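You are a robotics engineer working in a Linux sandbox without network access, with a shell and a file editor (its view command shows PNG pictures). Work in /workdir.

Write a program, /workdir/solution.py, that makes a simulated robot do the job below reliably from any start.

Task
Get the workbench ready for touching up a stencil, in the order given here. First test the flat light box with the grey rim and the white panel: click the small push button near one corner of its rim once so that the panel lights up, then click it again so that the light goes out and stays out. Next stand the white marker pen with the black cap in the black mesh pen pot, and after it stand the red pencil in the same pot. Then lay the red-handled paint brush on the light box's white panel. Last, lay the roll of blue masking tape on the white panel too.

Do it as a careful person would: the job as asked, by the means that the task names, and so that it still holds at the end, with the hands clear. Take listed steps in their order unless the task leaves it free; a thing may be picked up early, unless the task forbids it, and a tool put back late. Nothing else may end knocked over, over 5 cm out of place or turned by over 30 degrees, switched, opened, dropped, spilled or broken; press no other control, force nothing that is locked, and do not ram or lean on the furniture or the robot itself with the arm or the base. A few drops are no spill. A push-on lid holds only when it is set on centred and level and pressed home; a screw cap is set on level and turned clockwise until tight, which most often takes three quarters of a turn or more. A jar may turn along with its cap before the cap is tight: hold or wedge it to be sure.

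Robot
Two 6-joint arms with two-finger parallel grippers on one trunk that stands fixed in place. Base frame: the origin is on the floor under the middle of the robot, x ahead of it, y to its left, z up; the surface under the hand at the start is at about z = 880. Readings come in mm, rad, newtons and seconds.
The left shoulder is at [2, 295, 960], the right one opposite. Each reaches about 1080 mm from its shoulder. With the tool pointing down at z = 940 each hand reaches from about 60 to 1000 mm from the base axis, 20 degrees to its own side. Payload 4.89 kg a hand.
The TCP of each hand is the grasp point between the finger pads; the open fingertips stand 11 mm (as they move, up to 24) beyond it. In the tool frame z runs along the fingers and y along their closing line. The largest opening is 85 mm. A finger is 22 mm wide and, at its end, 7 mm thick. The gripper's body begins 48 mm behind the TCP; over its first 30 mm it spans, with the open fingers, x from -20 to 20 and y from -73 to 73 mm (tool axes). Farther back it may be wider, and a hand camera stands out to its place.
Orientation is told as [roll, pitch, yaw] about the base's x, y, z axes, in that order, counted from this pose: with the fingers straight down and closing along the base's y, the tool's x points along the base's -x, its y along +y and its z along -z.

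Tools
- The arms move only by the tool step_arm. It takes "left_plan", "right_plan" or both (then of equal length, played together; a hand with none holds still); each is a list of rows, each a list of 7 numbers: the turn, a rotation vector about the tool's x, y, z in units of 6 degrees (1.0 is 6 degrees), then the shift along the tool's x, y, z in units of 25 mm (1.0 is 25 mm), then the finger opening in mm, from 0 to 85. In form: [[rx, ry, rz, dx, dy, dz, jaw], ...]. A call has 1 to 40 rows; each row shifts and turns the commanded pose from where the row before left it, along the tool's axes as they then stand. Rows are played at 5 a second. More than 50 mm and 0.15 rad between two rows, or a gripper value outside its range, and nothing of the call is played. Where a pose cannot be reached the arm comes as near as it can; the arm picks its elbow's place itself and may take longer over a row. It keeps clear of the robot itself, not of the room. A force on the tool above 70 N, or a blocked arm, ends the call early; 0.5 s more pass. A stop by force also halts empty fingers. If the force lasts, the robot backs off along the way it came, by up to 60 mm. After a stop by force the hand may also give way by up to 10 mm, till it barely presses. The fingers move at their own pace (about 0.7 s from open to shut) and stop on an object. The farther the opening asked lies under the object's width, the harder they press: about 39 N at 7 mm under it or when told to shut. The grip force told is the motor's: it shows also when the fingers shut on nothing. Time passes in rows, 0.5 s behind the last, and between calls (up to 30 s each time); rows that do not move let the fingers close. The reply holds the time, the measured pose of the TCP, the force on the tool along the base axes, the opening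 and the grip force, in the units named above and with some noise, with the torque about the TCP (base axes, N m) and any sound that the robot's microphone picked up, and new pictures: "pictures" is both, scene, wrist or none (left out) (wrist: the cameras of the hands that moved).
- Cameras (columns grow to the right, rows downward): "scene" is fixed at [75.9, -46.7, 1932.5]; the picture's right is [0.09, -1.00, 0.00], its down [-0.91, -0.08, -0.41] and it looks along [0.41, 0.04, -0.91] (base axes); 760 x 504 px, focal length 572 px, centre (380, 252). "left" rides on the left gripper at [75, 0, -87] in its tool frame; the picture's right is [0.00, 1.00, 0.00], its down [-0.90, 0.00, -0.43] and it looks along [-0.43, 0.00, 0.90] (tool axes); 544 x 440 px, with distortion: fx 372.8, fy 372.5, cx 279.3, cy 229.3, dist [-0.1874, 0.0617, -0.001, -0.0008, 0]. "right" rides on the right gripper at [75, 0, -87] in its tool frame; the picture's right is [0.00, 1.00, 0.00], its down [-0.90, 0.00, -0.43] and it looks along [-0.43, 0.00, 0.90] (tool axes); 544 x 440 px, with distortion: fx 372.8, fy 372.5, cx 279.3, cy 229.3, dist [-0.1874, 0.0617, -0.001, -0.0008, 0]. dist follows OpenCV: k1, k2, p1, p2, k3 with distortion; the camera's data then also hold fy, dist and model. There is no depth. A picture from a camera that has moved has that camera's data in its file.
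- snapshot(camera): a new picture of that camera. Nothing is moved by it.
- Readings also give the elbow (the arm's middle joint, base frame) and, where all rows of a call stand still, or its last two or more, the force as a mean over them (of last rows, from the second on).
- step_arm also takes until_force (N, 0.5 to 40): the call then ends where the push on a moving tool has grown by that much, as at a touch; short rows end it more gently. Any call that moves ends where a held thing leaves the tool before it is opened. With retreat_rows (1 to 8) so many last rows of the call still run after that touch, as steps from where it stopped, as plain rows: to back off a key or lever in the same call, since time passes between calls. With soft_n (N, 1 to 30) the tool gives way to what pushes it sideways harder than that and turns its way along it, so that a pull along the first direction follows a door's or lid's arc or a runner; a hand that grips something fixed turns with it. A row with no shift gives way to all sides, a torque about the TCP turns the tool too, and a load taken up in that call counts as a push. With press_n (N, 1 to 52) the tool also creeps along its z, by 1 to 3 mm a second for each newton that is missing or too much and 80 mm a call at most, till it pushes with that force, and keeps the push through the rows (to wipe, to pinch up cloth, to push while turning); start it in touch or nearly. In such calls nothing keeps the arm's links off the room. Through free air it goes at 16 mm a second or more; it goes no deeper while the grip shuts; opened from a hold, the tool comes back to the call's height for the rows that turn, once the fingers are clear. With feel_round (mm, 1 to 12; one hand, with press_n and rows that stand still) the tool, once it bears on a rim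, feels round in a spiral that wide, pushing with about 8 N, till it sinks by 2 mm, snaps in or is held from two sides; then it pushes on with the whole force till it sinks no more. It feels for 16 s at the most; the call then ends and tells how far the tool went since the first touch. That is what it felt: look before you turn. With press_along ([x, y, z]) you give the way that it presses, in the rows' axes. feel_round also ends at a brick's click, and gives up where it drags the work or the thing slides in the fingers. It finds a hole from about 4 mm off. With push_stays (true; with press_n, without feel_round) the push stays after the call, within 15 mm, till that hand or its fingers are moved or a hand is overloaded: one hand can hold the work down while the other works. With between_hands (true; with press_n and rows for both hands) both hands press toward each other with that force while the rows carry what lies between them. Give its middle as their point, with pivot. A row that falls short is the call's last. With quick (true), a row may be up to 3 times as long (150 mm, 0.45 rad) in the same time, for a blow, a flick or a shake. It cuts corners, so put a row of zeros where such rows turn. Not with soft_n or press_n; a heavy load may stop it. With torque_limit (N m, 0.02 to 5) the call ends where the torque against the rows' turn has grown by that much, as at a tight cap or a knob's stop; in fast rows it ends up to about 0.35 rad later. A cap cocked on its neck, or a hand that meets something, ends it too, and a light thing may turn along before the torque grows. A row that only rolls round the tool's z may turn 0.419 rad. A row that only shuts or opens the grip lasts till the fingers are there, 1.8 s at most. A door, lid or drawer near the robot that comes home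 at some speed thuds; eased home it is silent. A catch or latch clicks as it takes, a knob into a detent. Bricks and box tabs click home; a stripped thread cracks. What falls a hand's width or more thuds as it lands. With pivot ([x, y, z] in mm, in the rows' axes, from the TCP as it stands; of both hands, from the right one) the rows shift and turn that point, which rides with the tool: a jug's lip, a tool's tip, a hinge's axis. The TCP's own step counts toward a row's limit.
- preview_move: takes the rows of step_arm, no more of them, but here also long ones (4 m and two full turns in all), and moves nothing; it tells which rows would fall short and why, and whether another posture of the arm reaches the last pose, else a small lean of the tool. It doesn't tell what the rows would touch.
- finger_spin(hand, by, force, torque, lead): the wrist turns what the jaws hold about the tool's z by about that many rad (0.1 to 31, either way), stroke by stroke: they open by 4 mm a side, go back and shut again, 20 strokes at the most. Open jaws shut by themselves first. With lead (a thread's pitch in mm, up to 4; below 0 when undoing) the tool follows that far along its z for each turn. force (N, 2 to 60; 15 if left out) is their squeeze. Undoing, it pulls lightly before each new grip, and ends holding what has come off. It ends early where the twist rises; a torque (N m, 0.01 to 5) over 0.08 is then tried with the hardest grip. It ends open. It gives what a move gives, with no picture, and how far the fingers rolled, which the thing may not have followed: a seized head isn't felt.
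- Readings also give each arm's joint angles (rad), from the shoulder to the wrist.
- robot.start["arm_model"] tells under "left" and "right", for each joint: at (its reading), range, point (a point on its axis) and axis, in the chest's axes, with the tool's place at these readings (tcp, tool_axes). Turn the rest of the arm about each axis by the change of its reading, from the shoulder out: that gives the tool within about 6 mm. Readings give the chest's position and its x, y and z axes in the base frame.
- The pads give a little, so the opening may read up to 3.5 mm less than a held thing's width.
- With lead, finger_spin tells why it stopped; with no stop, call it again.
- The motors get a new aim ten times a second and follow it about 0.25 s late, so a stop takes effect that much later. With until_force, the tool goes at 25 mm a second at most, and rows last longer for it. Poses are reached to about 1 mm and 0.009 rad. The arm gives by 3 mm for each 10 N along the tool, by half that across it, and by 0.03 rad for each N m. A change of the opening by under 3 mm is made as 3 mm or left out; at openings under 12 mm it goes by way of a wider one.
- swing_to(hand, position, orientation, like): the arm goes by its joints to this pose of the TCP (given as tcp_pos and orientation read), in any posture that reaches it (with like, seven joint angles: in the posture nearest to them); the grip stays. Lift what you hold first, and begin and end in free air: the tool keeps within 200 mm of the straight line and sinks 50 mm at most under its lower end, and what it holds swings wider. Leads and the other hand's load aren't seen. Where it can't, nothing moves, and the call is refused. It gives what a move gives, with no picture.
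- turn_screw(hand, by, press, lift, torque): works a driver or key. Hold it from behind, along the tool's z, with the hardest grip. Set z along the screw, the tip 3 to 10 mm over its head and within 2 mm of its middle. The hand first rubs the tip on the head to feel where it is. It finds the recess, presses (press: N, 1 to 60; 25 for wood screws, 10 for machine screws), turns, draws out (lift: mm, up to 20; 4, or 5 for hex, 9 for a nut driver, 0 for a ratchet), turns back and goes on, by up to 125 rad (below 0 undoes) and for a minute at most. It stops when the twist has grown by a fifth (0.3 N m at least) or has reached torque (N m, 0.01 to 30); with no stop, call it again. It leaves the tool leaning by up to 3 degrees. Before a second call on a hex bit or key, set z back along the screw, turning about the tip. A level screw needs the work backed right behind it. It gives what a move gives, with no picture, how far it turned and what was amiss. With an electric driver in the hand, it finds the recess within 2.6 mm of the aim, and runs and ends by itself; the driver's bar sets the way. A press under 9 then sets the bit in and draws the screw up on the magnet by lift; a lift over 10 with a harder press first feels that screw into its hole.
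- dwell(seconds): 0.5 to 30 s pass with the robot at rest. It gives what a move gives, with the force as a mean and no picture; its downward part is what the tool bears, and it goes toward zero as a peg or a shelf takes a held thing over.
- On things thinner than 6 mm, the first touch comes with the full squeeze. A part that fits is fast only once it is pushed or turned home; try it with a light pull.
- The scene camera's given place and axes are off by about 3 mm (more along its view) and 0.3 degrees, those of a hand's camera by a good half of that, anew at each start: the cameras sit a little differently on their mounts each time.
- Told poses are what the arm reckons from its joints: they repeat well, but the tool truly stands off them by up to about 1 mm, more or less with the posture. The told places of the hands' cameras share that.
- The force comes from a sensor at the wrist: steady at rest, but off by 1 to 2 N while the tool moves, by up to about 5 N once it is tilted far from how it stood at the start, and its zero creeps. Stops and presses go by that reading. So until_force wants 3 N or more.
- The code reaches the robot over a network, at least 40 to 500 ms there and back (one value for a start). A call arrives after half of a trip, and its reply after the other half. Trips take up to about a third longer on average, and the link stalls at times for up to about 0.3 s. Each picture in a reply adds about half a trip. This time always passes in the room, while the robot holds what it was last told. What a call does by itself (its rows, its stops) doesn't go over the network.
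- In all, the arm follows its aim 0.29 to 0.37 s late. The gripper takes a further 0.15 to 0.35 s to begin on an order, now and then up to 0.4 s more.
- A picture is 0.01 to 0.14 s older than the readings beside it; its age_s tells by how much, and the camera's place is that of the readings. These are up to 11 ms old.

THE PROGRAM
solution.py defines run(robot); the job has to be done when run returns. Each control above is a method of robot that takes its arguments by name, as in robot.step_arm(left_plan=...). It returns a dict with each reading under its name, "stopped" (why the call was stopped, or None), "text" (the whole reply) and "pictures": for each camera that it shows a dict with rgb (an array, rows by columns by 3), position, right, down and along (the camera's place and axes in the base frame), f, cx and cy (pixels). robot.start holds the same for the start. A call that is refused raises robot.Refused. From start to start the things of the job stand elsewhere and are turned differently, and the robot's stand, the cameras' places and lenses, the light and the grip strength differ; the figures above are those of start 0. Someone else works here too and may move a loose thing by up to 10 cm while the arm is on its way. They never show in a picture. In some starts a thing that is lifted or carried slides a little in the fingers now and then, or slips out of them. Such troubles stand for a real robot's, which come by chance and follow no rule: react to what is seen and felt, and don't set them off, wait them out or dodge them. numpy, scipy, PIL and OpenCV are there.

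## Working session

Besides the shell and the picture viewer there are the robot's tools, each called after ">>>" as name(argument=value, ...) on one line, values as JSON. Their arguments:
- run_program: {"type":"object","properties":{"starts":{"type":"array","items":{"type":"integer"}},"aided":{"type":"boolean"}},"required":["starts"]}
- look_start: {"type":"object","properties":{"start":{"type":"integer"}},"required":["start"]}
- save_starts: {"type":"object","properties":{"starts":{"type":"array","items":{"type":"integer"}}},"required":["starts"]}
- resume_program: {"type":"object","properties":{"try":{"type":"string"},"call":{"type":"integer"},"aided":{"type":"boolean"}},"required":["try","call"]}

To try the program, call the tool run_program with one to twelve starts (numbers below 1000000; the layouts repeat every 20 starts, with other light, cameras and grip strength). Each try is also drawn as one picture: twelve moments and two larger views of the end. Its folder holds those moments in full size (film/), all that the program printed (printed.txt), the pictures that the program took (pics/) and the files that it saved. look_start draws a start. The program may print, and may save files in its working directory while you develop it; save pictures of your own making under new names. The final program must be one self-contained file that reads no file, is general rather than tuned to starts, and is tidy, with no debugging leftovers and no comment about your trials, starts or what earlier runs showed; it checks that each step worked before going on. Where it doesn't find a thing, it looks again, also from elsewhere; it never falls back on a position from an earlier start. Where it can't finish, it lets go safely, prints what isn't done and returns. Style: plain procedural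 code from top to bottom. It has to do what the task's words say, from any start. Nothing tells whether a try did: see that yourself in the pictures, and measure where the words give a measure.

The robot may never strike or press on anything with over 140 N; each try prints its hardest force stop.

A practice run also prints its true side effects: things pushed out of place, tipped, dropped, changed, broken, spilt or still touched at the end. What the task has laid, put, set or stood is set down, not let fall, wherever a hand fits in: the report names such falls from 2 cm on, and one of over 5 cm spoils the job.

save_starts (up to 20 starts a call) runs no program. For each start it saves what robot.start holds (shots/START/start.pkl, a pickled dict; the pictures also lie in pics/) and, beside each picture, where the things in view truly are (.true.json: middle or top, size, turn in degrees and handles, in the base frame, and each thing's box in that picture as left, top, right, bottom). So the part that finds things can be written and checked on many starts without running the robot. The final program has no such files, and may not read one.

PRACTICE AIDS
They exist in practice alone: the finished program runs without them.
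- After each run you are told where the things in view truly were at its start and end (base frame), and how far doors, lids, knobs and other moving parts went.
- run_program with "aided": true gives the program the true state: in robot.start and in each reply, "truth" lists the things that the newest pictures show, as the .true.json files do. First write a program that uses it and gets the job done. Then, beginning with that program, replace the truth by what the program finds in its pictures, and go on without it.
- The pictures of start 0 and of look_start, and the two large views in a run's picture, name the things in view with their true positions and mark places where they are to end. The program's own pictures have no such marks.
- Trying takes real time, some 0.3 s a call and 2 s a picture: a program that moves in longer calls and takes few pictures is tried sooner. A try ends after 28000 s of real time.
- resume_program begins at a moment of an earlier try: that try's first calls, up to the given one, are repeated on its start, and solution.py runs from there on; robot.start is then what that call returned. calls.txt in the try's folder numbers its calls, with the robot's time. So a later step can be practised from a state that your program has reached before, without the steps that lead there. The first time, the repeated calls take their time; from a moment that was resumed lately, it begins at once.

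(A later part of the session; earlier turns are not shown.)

View /workdir/dev/s.png

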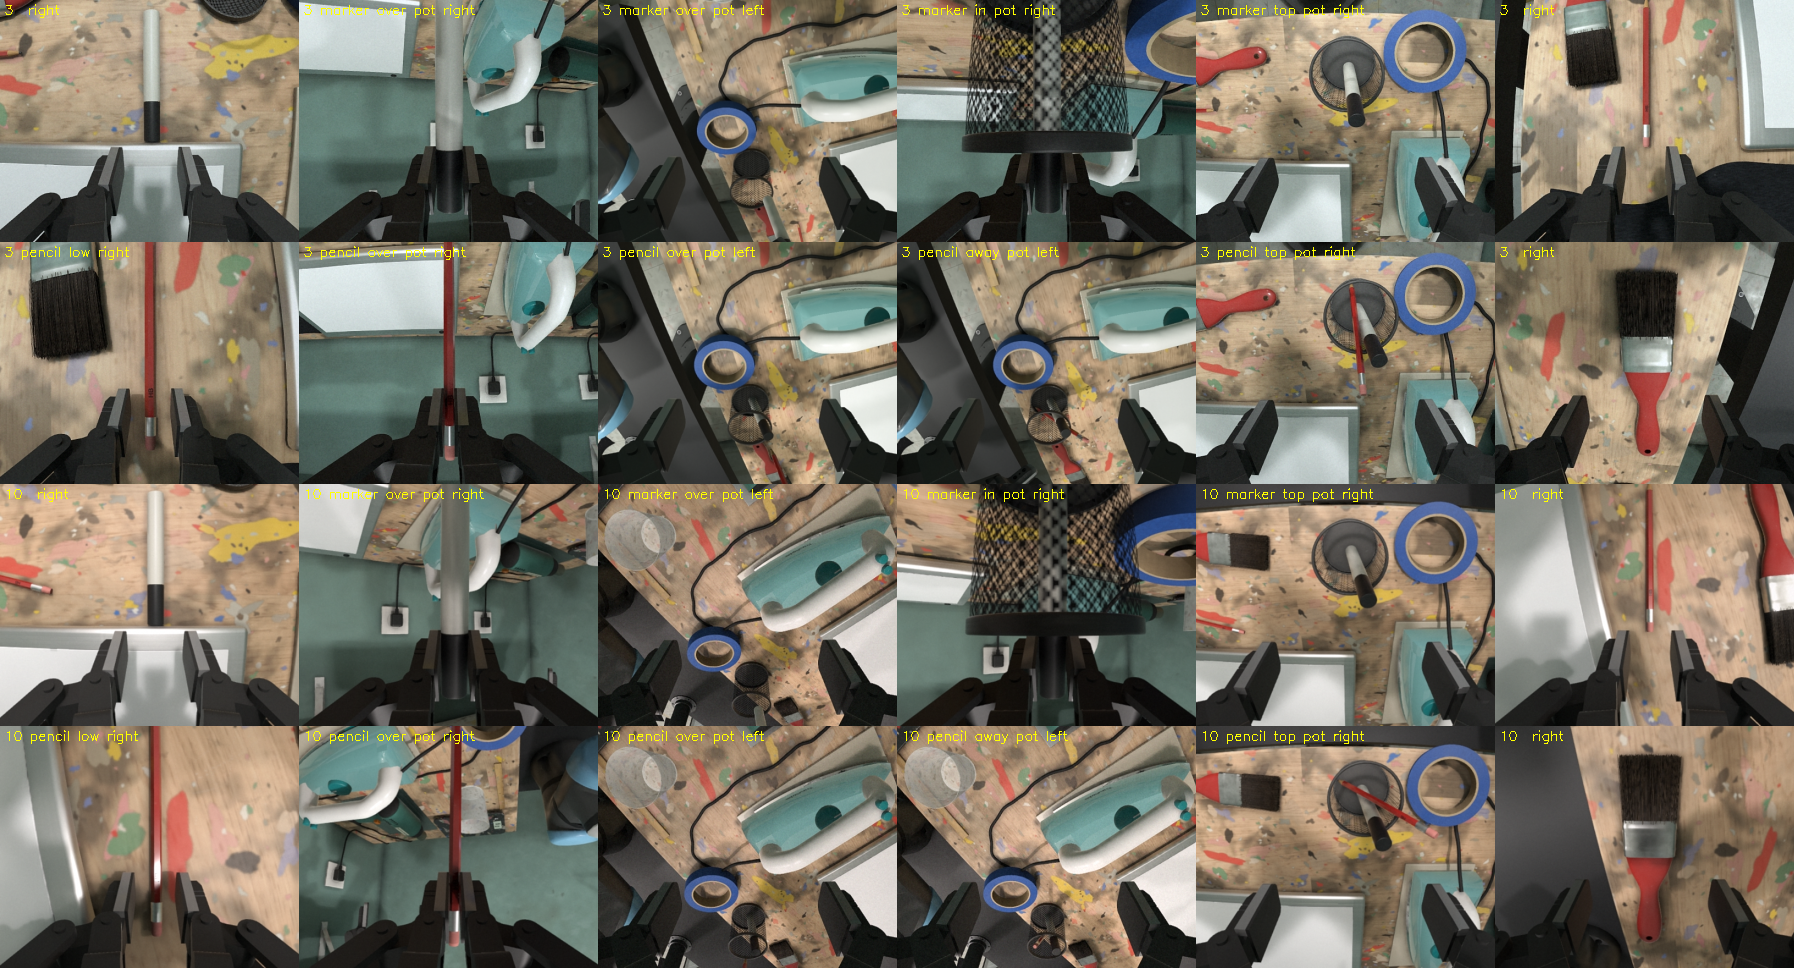

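```bash
cd /workdir && ls -la . dev runs | head -100 && cat dev/a_motion.py
```

```text
.:
total 56
drwxr-xr-x  7 agent agent  4096 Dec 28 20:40 .
drwxr-xr-x 22 root  root   4096 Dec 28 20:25 ..
drwxr-xr-x  2 agent agent  4096 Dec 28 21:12 dev
drwxr-xr-x  2 agent agent  4096 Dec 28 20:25 pics
drwxr-xr-x 13 agent agent  4096 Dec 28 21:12 runs
drwxr-xr-x 22 agent agent  4096 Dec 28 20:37 shots
-rw-r--r--  1 agent agent 25296 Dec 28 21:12 solution.py
drwxr-xr-x  3 agent agent  4096 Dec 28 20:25 start0

dev:
total 15924
drwxr-xr-x 2 agent agent    4096 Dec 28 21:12 .
drwxr-xr-x 7 agent agent    4096 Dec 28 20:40 ..
-rw-r--r-- 1 agent agent   13219 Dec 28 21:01 a_motion.py
-rw-r--r-- 1 agent agent   24110 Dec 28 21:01 aided_v1.py
-rw-r--r-- 1 agent agent    1970 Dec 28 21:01 b_truth.py
-rw-r--r-- 1 agent agent    2745 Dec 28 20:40 base0.py
-rw-r--r-- 1 agent agent    8424 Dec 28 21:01 c_job.py
-rw-r--r-- 1 agent agent 2301343 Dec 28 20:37 m0.png
-rw-r--r-- 1 agent agent 2417810 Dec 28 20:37 m1.png
-rw-r--r-- 1 agent agent 2436485 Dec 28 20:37 m2.png
-rw-r--r-- 1 agent agent 2405232 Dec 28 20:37 m3.png
-rw-r--r-- 1 agent agent 2552652 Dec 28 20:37 m4.png
-rw-r--r-- 1 agent agent    1224 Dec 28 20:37 mont.py
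-rw-r--r-- 1 agent agent     678 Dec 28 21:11 pk.py
-rw-r--r-- 1 agent agent 2979187 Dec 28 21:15 s.png
-rw-r--r-- 1 agent agent 1099026 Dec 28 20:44 s2.png
-rw-r--r-- 1 agent agent     652 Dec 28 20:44 sheet.py
-rw-r--r-- 1 agent agent    1610 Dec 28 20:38 shelf.py
-rw-r--r-- 1 agent agent    2237 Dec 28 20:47 t_plan.py
-rw-r--r-- 1 agent agent    1186 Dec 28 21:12 x_tape.py
-rw-r--r-- 1 agent agent     497 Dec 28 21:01 z_dev.py

runs:
total 52
drwxr-xr-x 13 agent agent 4096 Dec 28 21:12 .
drwxr-xr-x  7 agent agent 4096 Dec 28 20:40 ..
drwxr-xr-x  4 agent agent 4096 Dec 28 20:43 002_start0
drwxr-xr-x  4 agent agent 4096 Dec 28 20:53 003_start0
drwxr-xr-x  4 agent agent 4096 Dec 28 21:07 004_start1
drwxr-xr-x  4 agent agent 4096 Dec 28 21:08 004_start10
drwxr-xr-x  4 agent agent 4096 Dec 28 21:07 004_start13
drwxr-xr-x  4 agent agent 4096 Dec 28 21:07 004_start18
drwxr-xr-x  4 agent agent 4096 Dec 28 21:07 004_start3
drwxr-xr-x  4 agent agent 4096 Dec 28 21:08 004_start5
drwxr-xr-x  4 agent agent 4096 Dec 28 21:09 004_start7
drwxr-xr-x  4 agent agent 4096 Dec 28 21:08 004_start8
drwxr-xr-x  4 agent agent 4096 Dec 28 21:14 005_start18
import cv2
import numpy as np
from scipy.optimize import least_squares, minimize
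from scipy.spatial.transform import Rotation

# All lengths are in mm, in the base frame unless said otherwise.
UP = np.array([0.0, 0.0, 1.0])
DOWN = np.diag([-1.0, 1.0, -1.0])
SIDE = {"left": 1, "right": -1}
JOINT_LOW = np.array([-2.9, -1.55, 0.2, -1.05, 0.4, -2.95])
JOINT_HIGH = np.array([2.9, 1.85, 2.72, 4.6, 2.74, 2.95])
UPPER_ARM, FOREARM, WRIST_SIDE, WRIST_LINK, HAND_LENGTH = 425.0, 392.0, 134.0, 100.0, 242.0

BENCH = 880.0
BOX_TOP = BENCH + 22
BOX_HALF = np.array([160.0, 210.0])
PANEL_HALF = np.array([126.0, 185.0])
PANEL_SHIFT = -9.0
POT_RADIUS, POT_FLOOR, POT_RIM = 40.0, BENCH + 6, BENCH + 98
TAPE_OUTER, TAPE_CORE, TAPE_INNER, TAPE_WIDTH = 56.0, 41.0, 38.0, 25.0
SHELF_UNDERSIDE = BENCH + 510
# Length, width and height of the long things as they lie.
SIZE = {"marker": (132.0, 17.0, 17.0), "pencil": (172.0, 7.6, 7.6), "brush": (220.0, 51.0, 17.0)}

# What the program knows: the robot, its last reply, the jaws' orders, what the
# hands hold, and the things as last seen, each as (middle, unit direction).
state = {}
seen = {}


# ---------------------------------------------------------------- geometry

def unit(v):
    return np.asarray(v, float) / np.linalg.norm(v)


def heading(angle):
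    return np.array([np.cos(angle), np.sin(angle), 0.0])


def turn(vector):
    return cv2.Rodrigues(np.array(vector, float))[0]


def flat_axes(direction):
    """Axes of a lying thing: along it, across it, up."""
    along = heading(np.arctan2(direction[1], direction[0]))
    return np.column_stack([along, np.cross(UP, along), UP])


def tool_axes(camera_side, fingers):
    """Tool axes with z along `fingers` and x as near to `camera_side` as can be."""
    z = unit(fingers)
    y = unit(np.cross(z, camera_side))
    return np.column_stack([np.cross(y, z), y, z])


def fingertip(opening):
    """How far the fingertips stand beyond the TCP."""
    return float(np.interp(opening, [20, 30, 45, 60, 85], [23.9, 23.4, 21.6, 18.7, 10.8]))


def chain(a, b, radius, count):
    """Spheres (x, y, z, radius) in a row from a to b."""
    return np.column_stack([np.linspace(a, b, count), np.full(count, float(radius))])


def placed(spheres, p, R):
    return np.column_stack([spheres[:, :3] @ R.T + p, spheres[:, 3]])


# ---------------------------------------------------------------- the arm's shape

def solve_arm(hand, p, R):
    """Joint angles and the links as spheres (inner links, wrist), or None if out of reach."""
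    side = SIDE[hand]
    base = np.array([60.0, 420.0 * side, 960.0])
    z = R[:, 2]
    wrist3 = p - HAND_LENGTH * z
    reach = wrist3 - base
    radius = np.hypot(reach[0], reach[1])
    if radius < WRIST_SIDE + 40:
        return None
    pan = np.arctan2(reach[1], reach[0]) + side * np.arcsin(WRIST_SIDE / radius)
    ahead, inward = heading(pan), -side * heading(pan + np.pi / 2)
    link = unit(np.cross(z, -side * inward))
    wrist2 = wrist3 - WRIST_LINK * link
    out, high = (wrist2 - base) @ ahead, wrist2[2] - base[2]
    cosine = (out ** 2 + high ** 2 - UPPER_ARM ** 2 - FOREARM ** 2) / (2 * UPPER_ARM * FOREARM)
    if abs(cosine) > 1:
        return None
    bend = np.arccos(cosine)
    lift = np.arctan2(out, high) - np.arctan2(FOREARM * np.sin(bend), UPPER_ARM + FOREARM * cosine)
    joints = np.array([-side * pan, lift, bend,
                       lift + bend + np.pi / 2 - np.arctan2(link @ ahead, link[2]),
                       np.arccos(np.clip(z @ inward, -1, 1)),
                       side * np.arctan2(np.cross(link, R[:, 0]) @ z, -link @ R[:, 0])])
    elbow = base + UPPER_ARM * (np.sin(lift) * ahead + np.cos(lift) * UP)
    wrist1 = wrist2 - WRIST_SIDE * inward
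    inner = np.vstack([chain(base, base + 165 * inward, 62, 4),
                       chain(base + 138 * inward, elbow + 138 * inward, 50, 9),
                       chain(elbow - 10 * inward, elbow + 160 * inward, 62, 4),
                       chain(elbow, wrist1, 42, 10)])
    wrist = np.vstack([chain(wrist1 - 25 * inward, wrist2, 44, 5),
                       chain(wrist2 - 25 * link, wrist3, 44, 4),
                       chain(wrist3 - 25 * z, wrist3 + 95 * z, 44, 4)])
    return joints, inner, wrist


def gripper_shape(opening):
    """The gripper as spheres in the tool frame: (finger pads, the rest with the camera)."""
    half, tip = opening / 2, fingertip(opening)
    pads, rest = [], [chain([0, -20, -70], [0, 20, -70], 23, 3), chain([0, 0, -108], [0, 0, -140], 40, 2),
                      chain([75, 0, -97], [80, 0, -105], 22, 2), chain([40, 0, -125], [65, 0, -115], 12, 3)]
    for s in (-1, 1):
        knuckle, hinge = [s * (half + 27), tip - 52], [s * (53 + 0.14 * opening), -64 - 0.25 * opening]
        for x in (-7, 7):
            pads.append(chain([x, s * (half + 4), tip - 4], [x, s * (half + 4), tip - 36], 4.5, 5))
            rest.append(chain([x, s * (half + 10), tip - 40], [x, *knuckle], 8, 3))
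            rest.append(chain([x, *knuckle], [x, *hinge], 8, 5))
            rest.append(chain([1.6 * x, s * (half + 8), tip - 50], [1.6 * x, s * 14, -70], 9, 3))
        rest.append(chain([0, *hinge], [0, s * 30, -86], 13, 3))
    return np.vstack(pads), np.vstack(rest)


def hand_pose(hand):
    now = state["now"]
    R = Rotation.from_euler("xyz", now[hand + "_orientation"]).as_matrix() @ DOWN
    return np.array(now[hand + "_tcp_pos"], float), R


def whole_arm(hand):
    """All spheres of an arm as it stands."""
    p, R = hand_pose(hand)
    arm = solve_arm(hand, p, R)
    gripper = placed(np.vstack(gripper_shape(state["now"][hand + "_opening"])), p, R)
    return np.vstack([gripper, *arm[1:]]) if arm else gripper


def other(hand):
    return "left" if hand == "right" else "right"


# ---------------------------------------------------------------- clearance

def obstacles(skip=()):
    """Upright prisms with round corners: x, y, direction, half sizes, corner radius, foot, top."""
    shapes = {"box": (*BOX_HALF, 0, BOX_TOP), "pot": (0, 0, POT_RADIUS, POT_RIM), "iron": (130, 35, 30, BENCH + 165)}
    found = []
    for name, (middle, direction) in seen.items():
        if name in skip:
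            continue
        if name == "tape":
            shape = (0, 0, TAPE_OUTER + 2, middle[2] + TAPE_WIDTH / 2 + TAPE_OUTER * np.hypot(*direction[:2]))
        elif name in SIZE:
            length, width, height = SIZE[name]
            shape = (length / 2 * np.hypot(*direction[:2]), 0, width / 2,
                     middle[2] + height / 2 + length / 2 * abs(direction[2]))
        else:
            shape = shapes[name]
        found.append([*middle[:2], *flat_axes(direction)[:2, 0], *shape[:3], 0, shape[3]])
    # The shelf reaches out over the light box's middle; the wall is just behind the box.
    box_x = seen["box"][0][0] if "box" in seen else 580.0
    found.append([box_x + 475, 0, 1, 0, 500, 2000, 0, SHELF_UNDERSIDE, 3000])
    found.append([max(box_x, 580.0) + 705, 0, 1, 0, 500, 2000, 0, 0, 3000])
    return np.array(found, float)


def gap_to(spheres, prisms):
    x, y, c, s, half_a, half_b, corner, foot, top = prisms.T
    dx, dy, z = spheres[:, :1] - x, spheres[:, 1:2] - y, spheres[:, 2:3]
    a, b = np.abs(dx * c + dy * s) - half_a, np.abs(dy * c - dx * s) - half_b
    aside = np.hypot(np.maximum(a, 0), np.maximum(b, 0)) + np.minimum(np.maximum(a, b), 0) - corner
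    above = np.maximum(foot - z, z - top)
    gap = np.hypot(np.maximum(aside, 0), np.maximum(above, 0)) + np.minimum(np.maximum(aside, above), 0)
    return (gap - spheres[:, 3:]).min()


def gap_between(a, b):
    return (np.linalg.norm(a[:, None, :3] - b[None, :, :3], axis=2) - a[:, 3:] - b[:, 3]).min()


def clearance(hand, poses, opening, skip=(), load=None):
    """The least gap to the room and the robot over these poses; -inf if one is out of reach."""
    prisms, far_arm = obstacles(skip), whole_arm(other(hand))
    pads, rest = gripper_shape(opening)
    least, last = np.inf, None
    for p, R in poses:
        arm = solve_arm(hand, p, R)
        if arm is None or (arm[0] < JOINT_LOW).any() or (arm[0] > JOINT_HIGH).any():
            return -np.inf
        joints, inner, wrist = arm
        if last is not None and np.abs(joints - last).max() > 1.0:
            return -np.inf
        last = joints
        body = np.vstack([placed(rest, p, R), wrist])
        if load is not None:
            body = np.vstack([placed(load, p, R), body])
        hand_end = body[:-len(wrist)]
        least = min(least, gap_to(np.vstack([placed(pads, p, R), body, inner]), prisms),
                    (body[:, 2] - body[:, 3]).min() - BENCH,
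                    gap_between(hand_end, inner) - 10, gap_between(wrist, inner[:13]) - 10,
                    gap_between(np.vstack([body[::3], wrist, inner]), far_arm) - 25)
    return least


# ---------------------------------------------------------------- moving

def lean_and_spin(hand, p, R):
    """The tool's lean from upright and its spin, counted the way the last joint can turn."""
    axis = np.cross(-UP, R[:, 2])
    lean = axis * np.arctan2(np.linalg.norm(axis), -R[2, 2]) / max(np.linalg.norm(axis), 1e-9)
    upright = turn(-lean) @ R @ DOWN
    spin = np.arctan2(upright[1, 0], upright[0, 0])
    arm = solve_arm(hand, p, R)
    if arm:
        spin += 2 * np.pi * np.round((SIDE[hand] * (arm[0][5] - arm[0][0]) - spin) / (2 * np.pi))
    return lean, spin


def line(hand, start, goal, step=35.0):
    """Poses from start (left out) to goal, at most `step` apart."""
    (p0, _), (p1, _) = start, goal
    (lean0, spin0), (lean1, spin1) = lean_and_spin(hand, *start), lean_and_spin(hand, *goal)
    angle = np.linalg.norm(lean1 - lean0) + abs(spin1 - spin0)
    count = int(np.ceil(max(np.linalg.norm(p1 - p0) / step, angle / 0.13, 1)))
    return [(p0 + t * (p1 - p0), turn(lean0 + t * (lean1 - lean0)) @ turn((spin0 + t * (spin1 - spin0)) * UP) @ DOWN)
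            for t in np.arange(1, count + 1) / count]


def play(hand, poses, **options):
    """Plays the poses; returns why the robot stopped early, or None."""
    p, R = hand_pose(hand)
    rows = []
    for next_p, next_R in poses:
        rotation = Rotation.from_matrix(R.T @ next_R).as_rotvec(degrees=True) / 6
        rows.append([*rotation.tolist(), *(R.T @ (next_p - p) / 25).tolist(), float(state["jaw"][hand])])
        p, R = next_p, next_R
    for first in range(0, len(rows), 40):
        state["now"] = state["robot"].step_arm(**{hand + "_plan": rows[first:first + 40]}, **options)
        trace(hand, poses[min(first + 40, len(poses)) - 1])  # DEV
        if state["now"]["stopped"]:
            return state["now"]["stopped"]
    return None


def move(hand, p, R, step=35.0, **options):
    return play(hand, line(hand, hand_pose(hand), (p, R), step), **options)


def shift(hand, by, step=35.0, **options):
    p, R = hand_pose(hand)
    return move(hand, p + by, R, step, **options)


def set_jaw(hand, opening):
    state["jaw"][hand] = opening
    play(hand, [hand_pose(hand)] * 5)


def route(hand, start, goal, opening, skip=(), load=None):
    """The lowest of several ways from start to goal that is clear: (poses, least gap)."""
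    (p0, R0), (p1, R1) = start, goal
    wanted = min(25.0, clearance(hand, [start], opening, skip, load), clearance(hand, [goal], opening, skip, load)) - 3
    ways = [[]]
    for height in max(p0[2], p1[2]) + np.array([0, 40, 90, 150]):
        over0, over1 = np.array([*p0[:2], height]), np.array([*p1[:2], height])
        ways.append([(over0, R0), (over1, R1)])
    for height in (1060.0, 1120.0, 1190.0):
        for x, y in ((400.0, 100.0), (450.0, 0.0), (400.0, 250.0)):
            open_air = np.array([x, y * SIDE[hand], height])
            ways.append([(np.array([*p0[:2], max(p0[2], height - 60)]), R0), (open_air, R0), (open_air, R1),
                         (np.array([*p1[:2], max(p1[2], height - 60)]), R1)])
    best = ([], -np.inf)
    for way in ways:
        stops = [start, *way, goal]
        poses = [pose for a, b in zip(stops, stops[1:]) for pose in line(hand, a, b, 35.0 if load is None else 25.0)]
        gap = clearance(hand, poses, opening, skip, load)
        if gap > best[1]:
            best = (poses, gap)
        if gap >= wanted:
            break
    return best


def travel(hand, p, R, skip=()):
    """Goes to a pose by a clear way; tells whether the hand got there."""
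    load = state["load"][hand]
    opening = state["now"][hand + "_opening"] if load is not None else max(state["jaw"][hand], state["now"][hand + "_opening"])
    start = hand_pose(hand)
    poses, gap = route(hand, start, (p, R), opening, skip, load)
    log("   route", hand, len(poses), round(gap, 1))  # DEV
    if not poses or gap < min(2.0, clearance(hand, [start], opening, skip, load) - 2):
        return False
    if play(hand, poses):
        return False
    if 2.5 < np.linalg.norm(hand_pose(hand)[0] - p) < 20 and move(hand, p, R):
        return False
    at, axes = hand_pose(hand)
    return np.linalg.norm(at - p) < 6 and Rotation.from_matrix(axes.T @ R).magnitude() < 0.06


def rest_pose(hand):
    """Off to the hand's own side, out of the scene camera's way."""
    return np.array([420.0, 345.0 * SIDE[hand], 1130.0]), DOWN
```

```bash
cd /workdir && cat dev/b_truth.py dev/c_job.py dev/z_dev.py dev/t_plan.py dev/pk.py dev/sheet.py
```

```text
# ---------------------------------------------------------------- looking (aided)
NAMES={"marker":"black marker","pencil":"pencil","brush":"paint brush","tape":"masking tape","pot":"pen pot","box":"light box power button","iron":"iron"}
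def look(camera, names):
    reply=state["robot"].snapshot(camera=camera)
    T={t["name"]:t for t in reply["truth"]}
    state["T"]=T; state["picture"]=reply["pictures"][camera]
    got=[]
    state["n"]=state.get("n",0)+1
    import pickle; pickle.dump(dict(camera=camera,picture=reply["pictures"][camera],truth=T,now={k:v for k,v in state["now"].items() if k not in("pictures","truth")},tag=state.get("tag"),names=names),open("v%03d.pkl"%state["n"],"wb")); state["tag"]=None
    for n in names:
        if NAMES[n] not in T: continue
        t=T[NAMES[n]]; c=np.array(t["centre"],float); X=heading(0)
        if n=="box": seen[n]=(c+[-140,-165,0],X); state["button"]=c+[0,0,2]
        elif n in("pot","iron"): seen[n]=(c,X)
        elif n=="marker":
            d=unit(np.array(T["marker cap"]["centre"])-c) if "marker cap" in T else heading(np.radians(t["yaw"]-90))
            seen[n]=(c+4*d,d)
        elif n=="tape":
            a=np.radians(t["tilt"]); seen[n]=(c,np.sin(a)*heading(np.radians(-135))+np.cos(a)*UP)
        elif n=="pencil" and c[2]>930:
            seen[n]=(c,unit(unit(c-[*seen["pot"][0][:2],c[2]])*np.cos(np.radians(t["tilt"]))+UP*abs(np.sin(np.radians(t["tilt"])))))
        else: seen[n]=(c,heading(np.radians(t["yaw"])))
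        got.append(n)
    return got
def spy(hand,name,tag,camera=None):
    state["tag"]=name+" "+tag; look(camera or hand,[]); p,R=hand_pose(hand)
    for n in [NAMES[name]]+(["marker cap"] if name=="marker" else [])+(["pen pot"] if "pot" in tag else []):
        t=state["T"].get(n)
        if t: log("SPY",tag,n,t["centre"],"yaw",t.get("yaw"),"tilt",t.get("tilt"),t.get("foot_top_z"),"in hand",(R.T@(np.array(t["centre"])-p)).round(1))
        else: log("SPY",tag,n,"unseen")


# ---------------------------------------------------------------- the job (aided draft)

def park(hand):
    p, R = rest_pose(hand)
    if np.linalg.norm(hand_pose(hand)[0] - p) > 10:
        state["jaw"][hand] = 40
        return travel(hand, p, R)
    return True


def grasps(name):
    """Ways to take a thing: (cost, TCP, tool axes, width at the grip, opening before)."""
    middle, direction = seen[name]
    if name == "tape":
        for angle in np.radians(np.arange(0, 360, 20)):
            along = unit(np.cross(direction, heading(angle)))
            wall = middle + np.cross(along, direction) * (TAPE_OUTER + TAPE_INNER) / 2
            for camera_side in (along, -along):
                yield 0, wall + direction * (TAPE_WIDTH / 2 - 20 + fingertip(20)), tool_axes(camera_side, -direction), 19.5, 40
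        return
    length, width, height = SIZE[name]
    ground = middle[2] - height / 2
    if name == "brush":
        for cost, place, grip_width in ((0, 32, 51), (6, -62, 27)):
            for flip, camera_side in ((0, direction), (2, -direction)):
                p = middle + place * direction
                p[2] = ground + 1.5 + fingertip(grip_width)
                yield cost + flip, p, tool_axes(camera_side, -UP), grip_width, grip_width + 20
        return
    for cost, foot in ((0, direction), (2, -direction)):
        for tilt in (20, 25, 30, 35, 40):
            R = tool_axes(foot, np.sin(np.radians(tilt)) * foot - np.cos(np.radians(tilt)) * UP)
            corner = middle - foot * (length / 2 - (22 if name == "marker" else 30))
            corner[2] = ground + 1
            yield cost + abs(tilt - 30) / 5, corner - R @ [-11, 0, fingertip(width)], R, width, width + 18


def choose_grasp(name):
    best = None
    for hand in SIDE:
        here, axes = hand_pose(hand)
        for cost, p, R, width, opening in grasps(name):
            gap = clearance(hand, [(p - back * R[:, 2], R) for back in (0, 20, 45, 90)], opening, [name])
            cost += 3 * (hand == ("right" if name == "tape" else "left")) + Rotation.from_matrix(axes.T @ R).magnitude()
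            merit = min(gap, 14) - cost
            if gap > 1 and (best is None or merit > best[0]):
                best = (merit, hand, p, R, width, opening)
    return best and best[1:]


def pick(name):
    for _ in range(4):
        plan = choose_grasp(name)
        if not plan:
            return None
        hand, p, R, width, opening = plan
        log("grasp", name, hand, p.round(1), R[:, 2].round(2), R[:, 0].round(2))
        above = p - 90 * R[:, 2]
        here, axes = hand_pose(hand)
        if np.linalg.norm(here - above) < 15 and Rotation.from_matrix(axes.T @ R).magnitude() < 0.2:
            break
        park(other(hand))
        state["jaw"][hand] = opening
        if not travel(hand, above, R) or name not in look(hand, [name]):
            return None
    move(hand, above, R)
    move(hand, p - 8 * R[:, 2], R, step=5, until_force=6)
    spy(hand, name, "low")
    move(hand, p, R, step=2, until_force=4)
    if name == "pencil":
        shift(hand, -5 * UP, step=0.8, until_force=3)
        shift(hand, 0.6 * UP)
    set_jaw(hand, 0)
    p, R = hand_pose(hand)
    middle, direction = seen.pop(name)
    state["grip"] = (R.T @ (middle - p), R.T @ direction)
    if name == "tape":
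        ring = [(*(middle + 45 * unit(np.cross(direction, heading(a)))), 14) for a in np.arange(0, 6.2, 0.4)]
    else:
        length, width, height = SIZE[name]
        ring = chain(middle - direction * (length - width) / 2, middle + direction * (length - width) / 2, width / 2, 10)
    state["load"][hand] = placed(np.array(ring), -R.T @ p, R.T)
    shift(hand, 50 * UP, step=10)
    spy(hand, name, "lifted")
    if state["now"][hand + "_opening"] < 2:
        state["load"][hand] = None
        return None
    return hand


def let_go(hand, opening):
    set_jaw(hand, opening)
    state["load"][hand] = None


def stand(name, offset):
    hand = pick(name)
    if not hand:
        return False
    middle, direction = state["grip"]
    direction = direction * np.sign(direction @ middle)
    foot = middle + direction * SIZE[name][0] / 2
    spot = np.array([*seen["pot"][0][:2], POT_FLOOR]) + offset
    best = None
    lean = np.radians(12)
    tilt = np.arctan2(direction[0], direction[2]) - lean
    for azimuth in np.radians(np.arange(0, 360, 15)):
        R = tool_axes(-UP, np.sin(tilt) * heading(azimuth) - np.cos(tilt) * UP)
        p = spot + 6 * heading(azimuth) - R @ foot
        back = -R @ direction
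        gap = clearance(hand, [(p + back * k, R) for k in (0, 60, 135)], 30, ["pot", "marker"])
        merit = min(gap, 50) - 8 * abs(lean_and_spin(hand, p, R)[1] - lean_and_spin(hand, *hand_pose(hand))[1])
        if best is None or merit > best[0]:
            best = (merit, p, R, back, azimuth)
    _, p, R, back, azimuth = best
    w = other(hand); state["jaw"][w] = 85
    at = np.array([400, max(spot[1] * SIDE[w] + 190, 260) * SIDE[w], 1170.0])
    travel(w, at, tool_axes(at - spot, -UP))
    log("release", np.degrees(azimuth), p.round(1))
    ok = travel(hand, p + back * (125 if name == "marker" else 140), R)
    spy(hand, name, "over pot")
    spy(hand, name, "over pot", "scene")
    spy(hand, name, "over pot", other(hand))
    if not ok:
        log("NOT OK")
        if state["now"][hand + "_opening"] < 2 or state["now"]["stopped"]:
            state["load"][hand] = None
            return False
    move(hand, p + 10 * back, R, step=5, until_force=4)
    move(hand, p - 8 * back, R, step=1.5, until_force=3)
    spy(hand, name, "in pot")
    let_go(hand, SIZE[name][1] + 22)
    shift(hand, -70 * R[:, 2], step=15)
    spy(hand, name, "away pot")
    spy(hand, name, "away pot", other(hand))
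    park(other(hand))
    set_jaw(hand, 85)
    travel(hand, np.array([spot[0] + 30, spot[1], 1110.0]), DOWN)
    spy(hand, name, "top pot")
    return True


def lay(name, place):
    hand = pick(name)
    if not hand:
        return False
    middle, direction = state["grip"]
    spot = seen["box"][0] + [PANEL_SHIFT + place[0], place[1], 0]
    spot[2] = BOX_TOP + (TAPE_WIDTH / 2 if name == "tape" else 8.5)
    best = None
    for azimuth in np.radians(np.arange(0, 360, 15) if name == "tape" else [90, 270]):
        R = tool_axes(heading(azimuth), -UP)
        p = spot - R @ middle
        gap = clearance(hand, [(p + UP * k, R) for k in (0, 60)], 60, ["box"])
        merit = min(gap, 30) - 8 * abs(lean_and_spin(hand, p, R)[1] - lean_and_spin(hand, *hand_pose(hand))[1])
        if best is None or merit > best[0]:
            best = (merit, p, R)
    _, p, R = best
    ok = travel(hand, p + 35 * UP, R)
    spy(hand, name, "over box")
    if not ok:
        log("NOT OK")
        if state["now"][hand + "_opening"] < 2 or state["now"]["stopped"]:
            state["load"][hand] = None
            return False
    move(hand, p - 6 * UP, R, step=2, until_force=4)
    let_go(hand, state["now"][hand + "_opening"] + 18)
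    shift(hand, 90 * UP, step=20)
    spy(hand, name, "away")
    return True


def run(robot):
    seen.clear()
    state.update(robot=robot, now=robot.start, jaw={"left": 85, "right": 85}, load={"left": None, "right": None})
    for hand in SIDE:
        park(hand)
    look("scene", list(NAMES))
    if "box" not in seen:
        travel("left", np.array([480, 0, 1060.0]), DOWN)
        look("left", ["box"])
    state["jaw"]["left"] = 0
    b = state["button"]
    travel("left", b + [-20, 0, 110], DOWN)
    look("left", ["box"])
    b = state["button"]
    move("left", b + [0, 0, 34], DOWN)
    look("left", [])
    for k in range(2):
        move("left", b + [0, 0, 16], DOWN, step=1, until_force=6)
        move("left", b + [0, 0, 34], DOWN)
        look("left", [])
    shift("left", 80 * UP)
    for name in ("marker", "pencil", "brush", "tape"):
        for attempt in range(3):
            for hand in SIDE:
                park(hand)
            look("scene", list(NAMES))
            if name not in seen:
                continue
            if name == "marker" and stand(name, np.zeros(3)):
                break
            if name == "pencil" and stand(name, np.array([0, -15.0, 0])):
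                break
            if name == "brush" and lay(name, (-55, -50)):
                break
            if name == "tape" and lay(name, (45, 95)):
                break
    for hand in SIDE:
        park(hand)
    look("scene", [])


def trace(hand, goal):  # DEV
    now = state["now"]  # DEV
    p, R = hand_pose(hand)  # DEV
    heard = [l for l in now["text"].split("\n") if l.startswith("heard")]  # DEV
    log("  t%.0f" % now["time"], hand[0], p.round(1), "err", (p - goal[0]).round(1), "F", now[hand + "_wrist_force"], "jaw", now[hand + "_opening"], now[hand + "_grasp_force"], *heard, (now["stopped"] or "")[:110])  # DEV


def log(*a):  # DEV
    with open("log.txt", "a") as f:  # DEV
        print(*a, file=f)  # DEV
import sys,time,json,pickle
exec(open('dev/a_motion.py').read())
def truth(s):
    T={}
    for c in ['scene','left','right']:
        for t in json.load(open(f'shots/{s}/pics/000_{c}.true.json'))['things']: T[t['name']]=t
    return T
def fill(s):
    T=truth(s); b=np.array(T['light box power button']['centre']); seen.clear(); X=heading(0)
    c=lambda n:np.array(T[n]['centre'])
    seen['box']=(b+[-140,-165,0],X); seen['iron']=(b+[-215,180,0],X); seen['pot']=(c('pen pot'),X)
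    seen['marker']=(c('black marker')+[4,0,0.5],X)
    seen['pencil']=(c('pencil'),heading(np.radians(T['pencil']['yaw'])))
    seen['brush']=(c('paint brush'),heading(np.radians(T['paint brush']['yaw'])))
    seen['tape']=(c('masking tape'),unit([-.17,-.17,1]))
    state['now']={}
    for h in SIDE: state['now'].update({h+'_tcp_pos':rest_pose(h)[0],h+'_orientation':[0,0,0],h+'_opening':85})
def pen_grasp(name,end,tilt,below):
    m,d=seen[name]; L,w,h=SIZE[name]; foot=end*d
    R=tool_axes(foot,np.sin(tilt)*foot-np.cos(tilt)*UP)
    grip=m+foot*(L/2-below)
    corner=np.array([-11*min(1,tilt/0.15),0,fingertip(w)])
    p=np.array([grip[0],grip[1],BENCH+1])-R@corner
    return p,R,m+foot*L/2,foot
if __name__=='__main__':
  for s in range(20):
    fill(s); print('start',s, 'rest',[round(clearance(h,[rest_pose(h)],85)) for h in SIDE])
    for name,below in(('marker',112),('pencil',142)):
        o=[]
        for h in SIDE:
            for end in(1,-1):
                r=[]
                for tilt in(20,30,40,50):
                    p,R,f,d=pen_grasp(name,end,np.radians(tilt),below)
                    g=clearance(h,[(p-k*R[:,2],R) for k in(0,20,50,85)],SIZE[name][1]+16,[name])
                    r.append('  .' if g<0 else '%3d'%g)
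                o.append(h[0]+'%+d'%end+''.join(r))
        print('  ',name,' | '.join(o))
    for h in SIDE:
      for tilt in (45,):
        r=[]
        for az in range(0,360,20):
            t=np.radians(tilt);hd=heading(np.radians(az)); R=tool_axes(-UP,np.sin(t)*hd-np.cos(t)*UP)
            g=clearance(h,[(np.array([*seen['pot'][0][:2],z])-20*R[:,2],R) for z in(1000,1060,1120,1170)],30,['pot'])
            r.append('  .' if g<0 else '%3d'%min(g,99))
        print('   rel',h[0],tilt,''.join(r))
import sys,pickle,glob,cv2,numpy as np
def items(run):
    for f in sorted(glob.glob(run+'/v*.pkl')):
        d=pickle.load(open(f,'rb')); d['file']=f; yield d
def sheet(out,ims,cols,scale=1.0):
    H=max(i.shape[0] for _,i in ims);W=max(i.shape[1] for _,i in ims);t=[]
    for l,i in ims:
        c=np.zeros((H,W,3),np.uint8);c[:i.shape[0],:i.shape[1]]=i[:,:,::-1]
        c=cv2.resize(c,None,fx=scale,fy=scale,interpolation=cv2.INTER_AREA if scale<1 else cv2.INTER_CUBIC)
        cv2.putText(c,l,(4,14),0,0.45,(0,255,255),1);t.append(c)
    while len(t)%cols:t.append(np.zeros_like(t[0]))
    cv2.imwrite(out,np.vstack([np.hstack(t[i:i+cols]) for i in range(0,len(t),cols)]))
import sys,cv2,numpy as np,glob,os
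out,cols,scale=sys.argv[1],int(sys.argv[2]),float(sys.argv[3])
fs=sys.argv[4:]
ims=[cv2.imread(f) for f in fs]
H=max(i.shape[0] for i in ims);W=max(i.shape[1] for i in ims)
t=[]
for f,i in zip(fs,ims):
    c=np.zeros((H,W,3),np.uint8);c[:i.shape[0],:i.shape[1]]=i
    c=cv2.resize(c,None,fx=scale,fy=scale,interpolation=cv2.INTER_AREA if scale<1 else cv2.INTER_CUBIC)
    p=f.split('/'); cv2.putText(c,(p[-3] if len(p)>2 else '')+' '+p[-1][:-4],(4,14),0,0.45,(0,255,255),1);t.append(c)
while len(t)%cols:t.append(np.zeros_like(t[0]))
cv2.imwrite(out,np.vstack([np.hstack(t[i:i+cols]) for i in range(0,len(t),cols)]))
```

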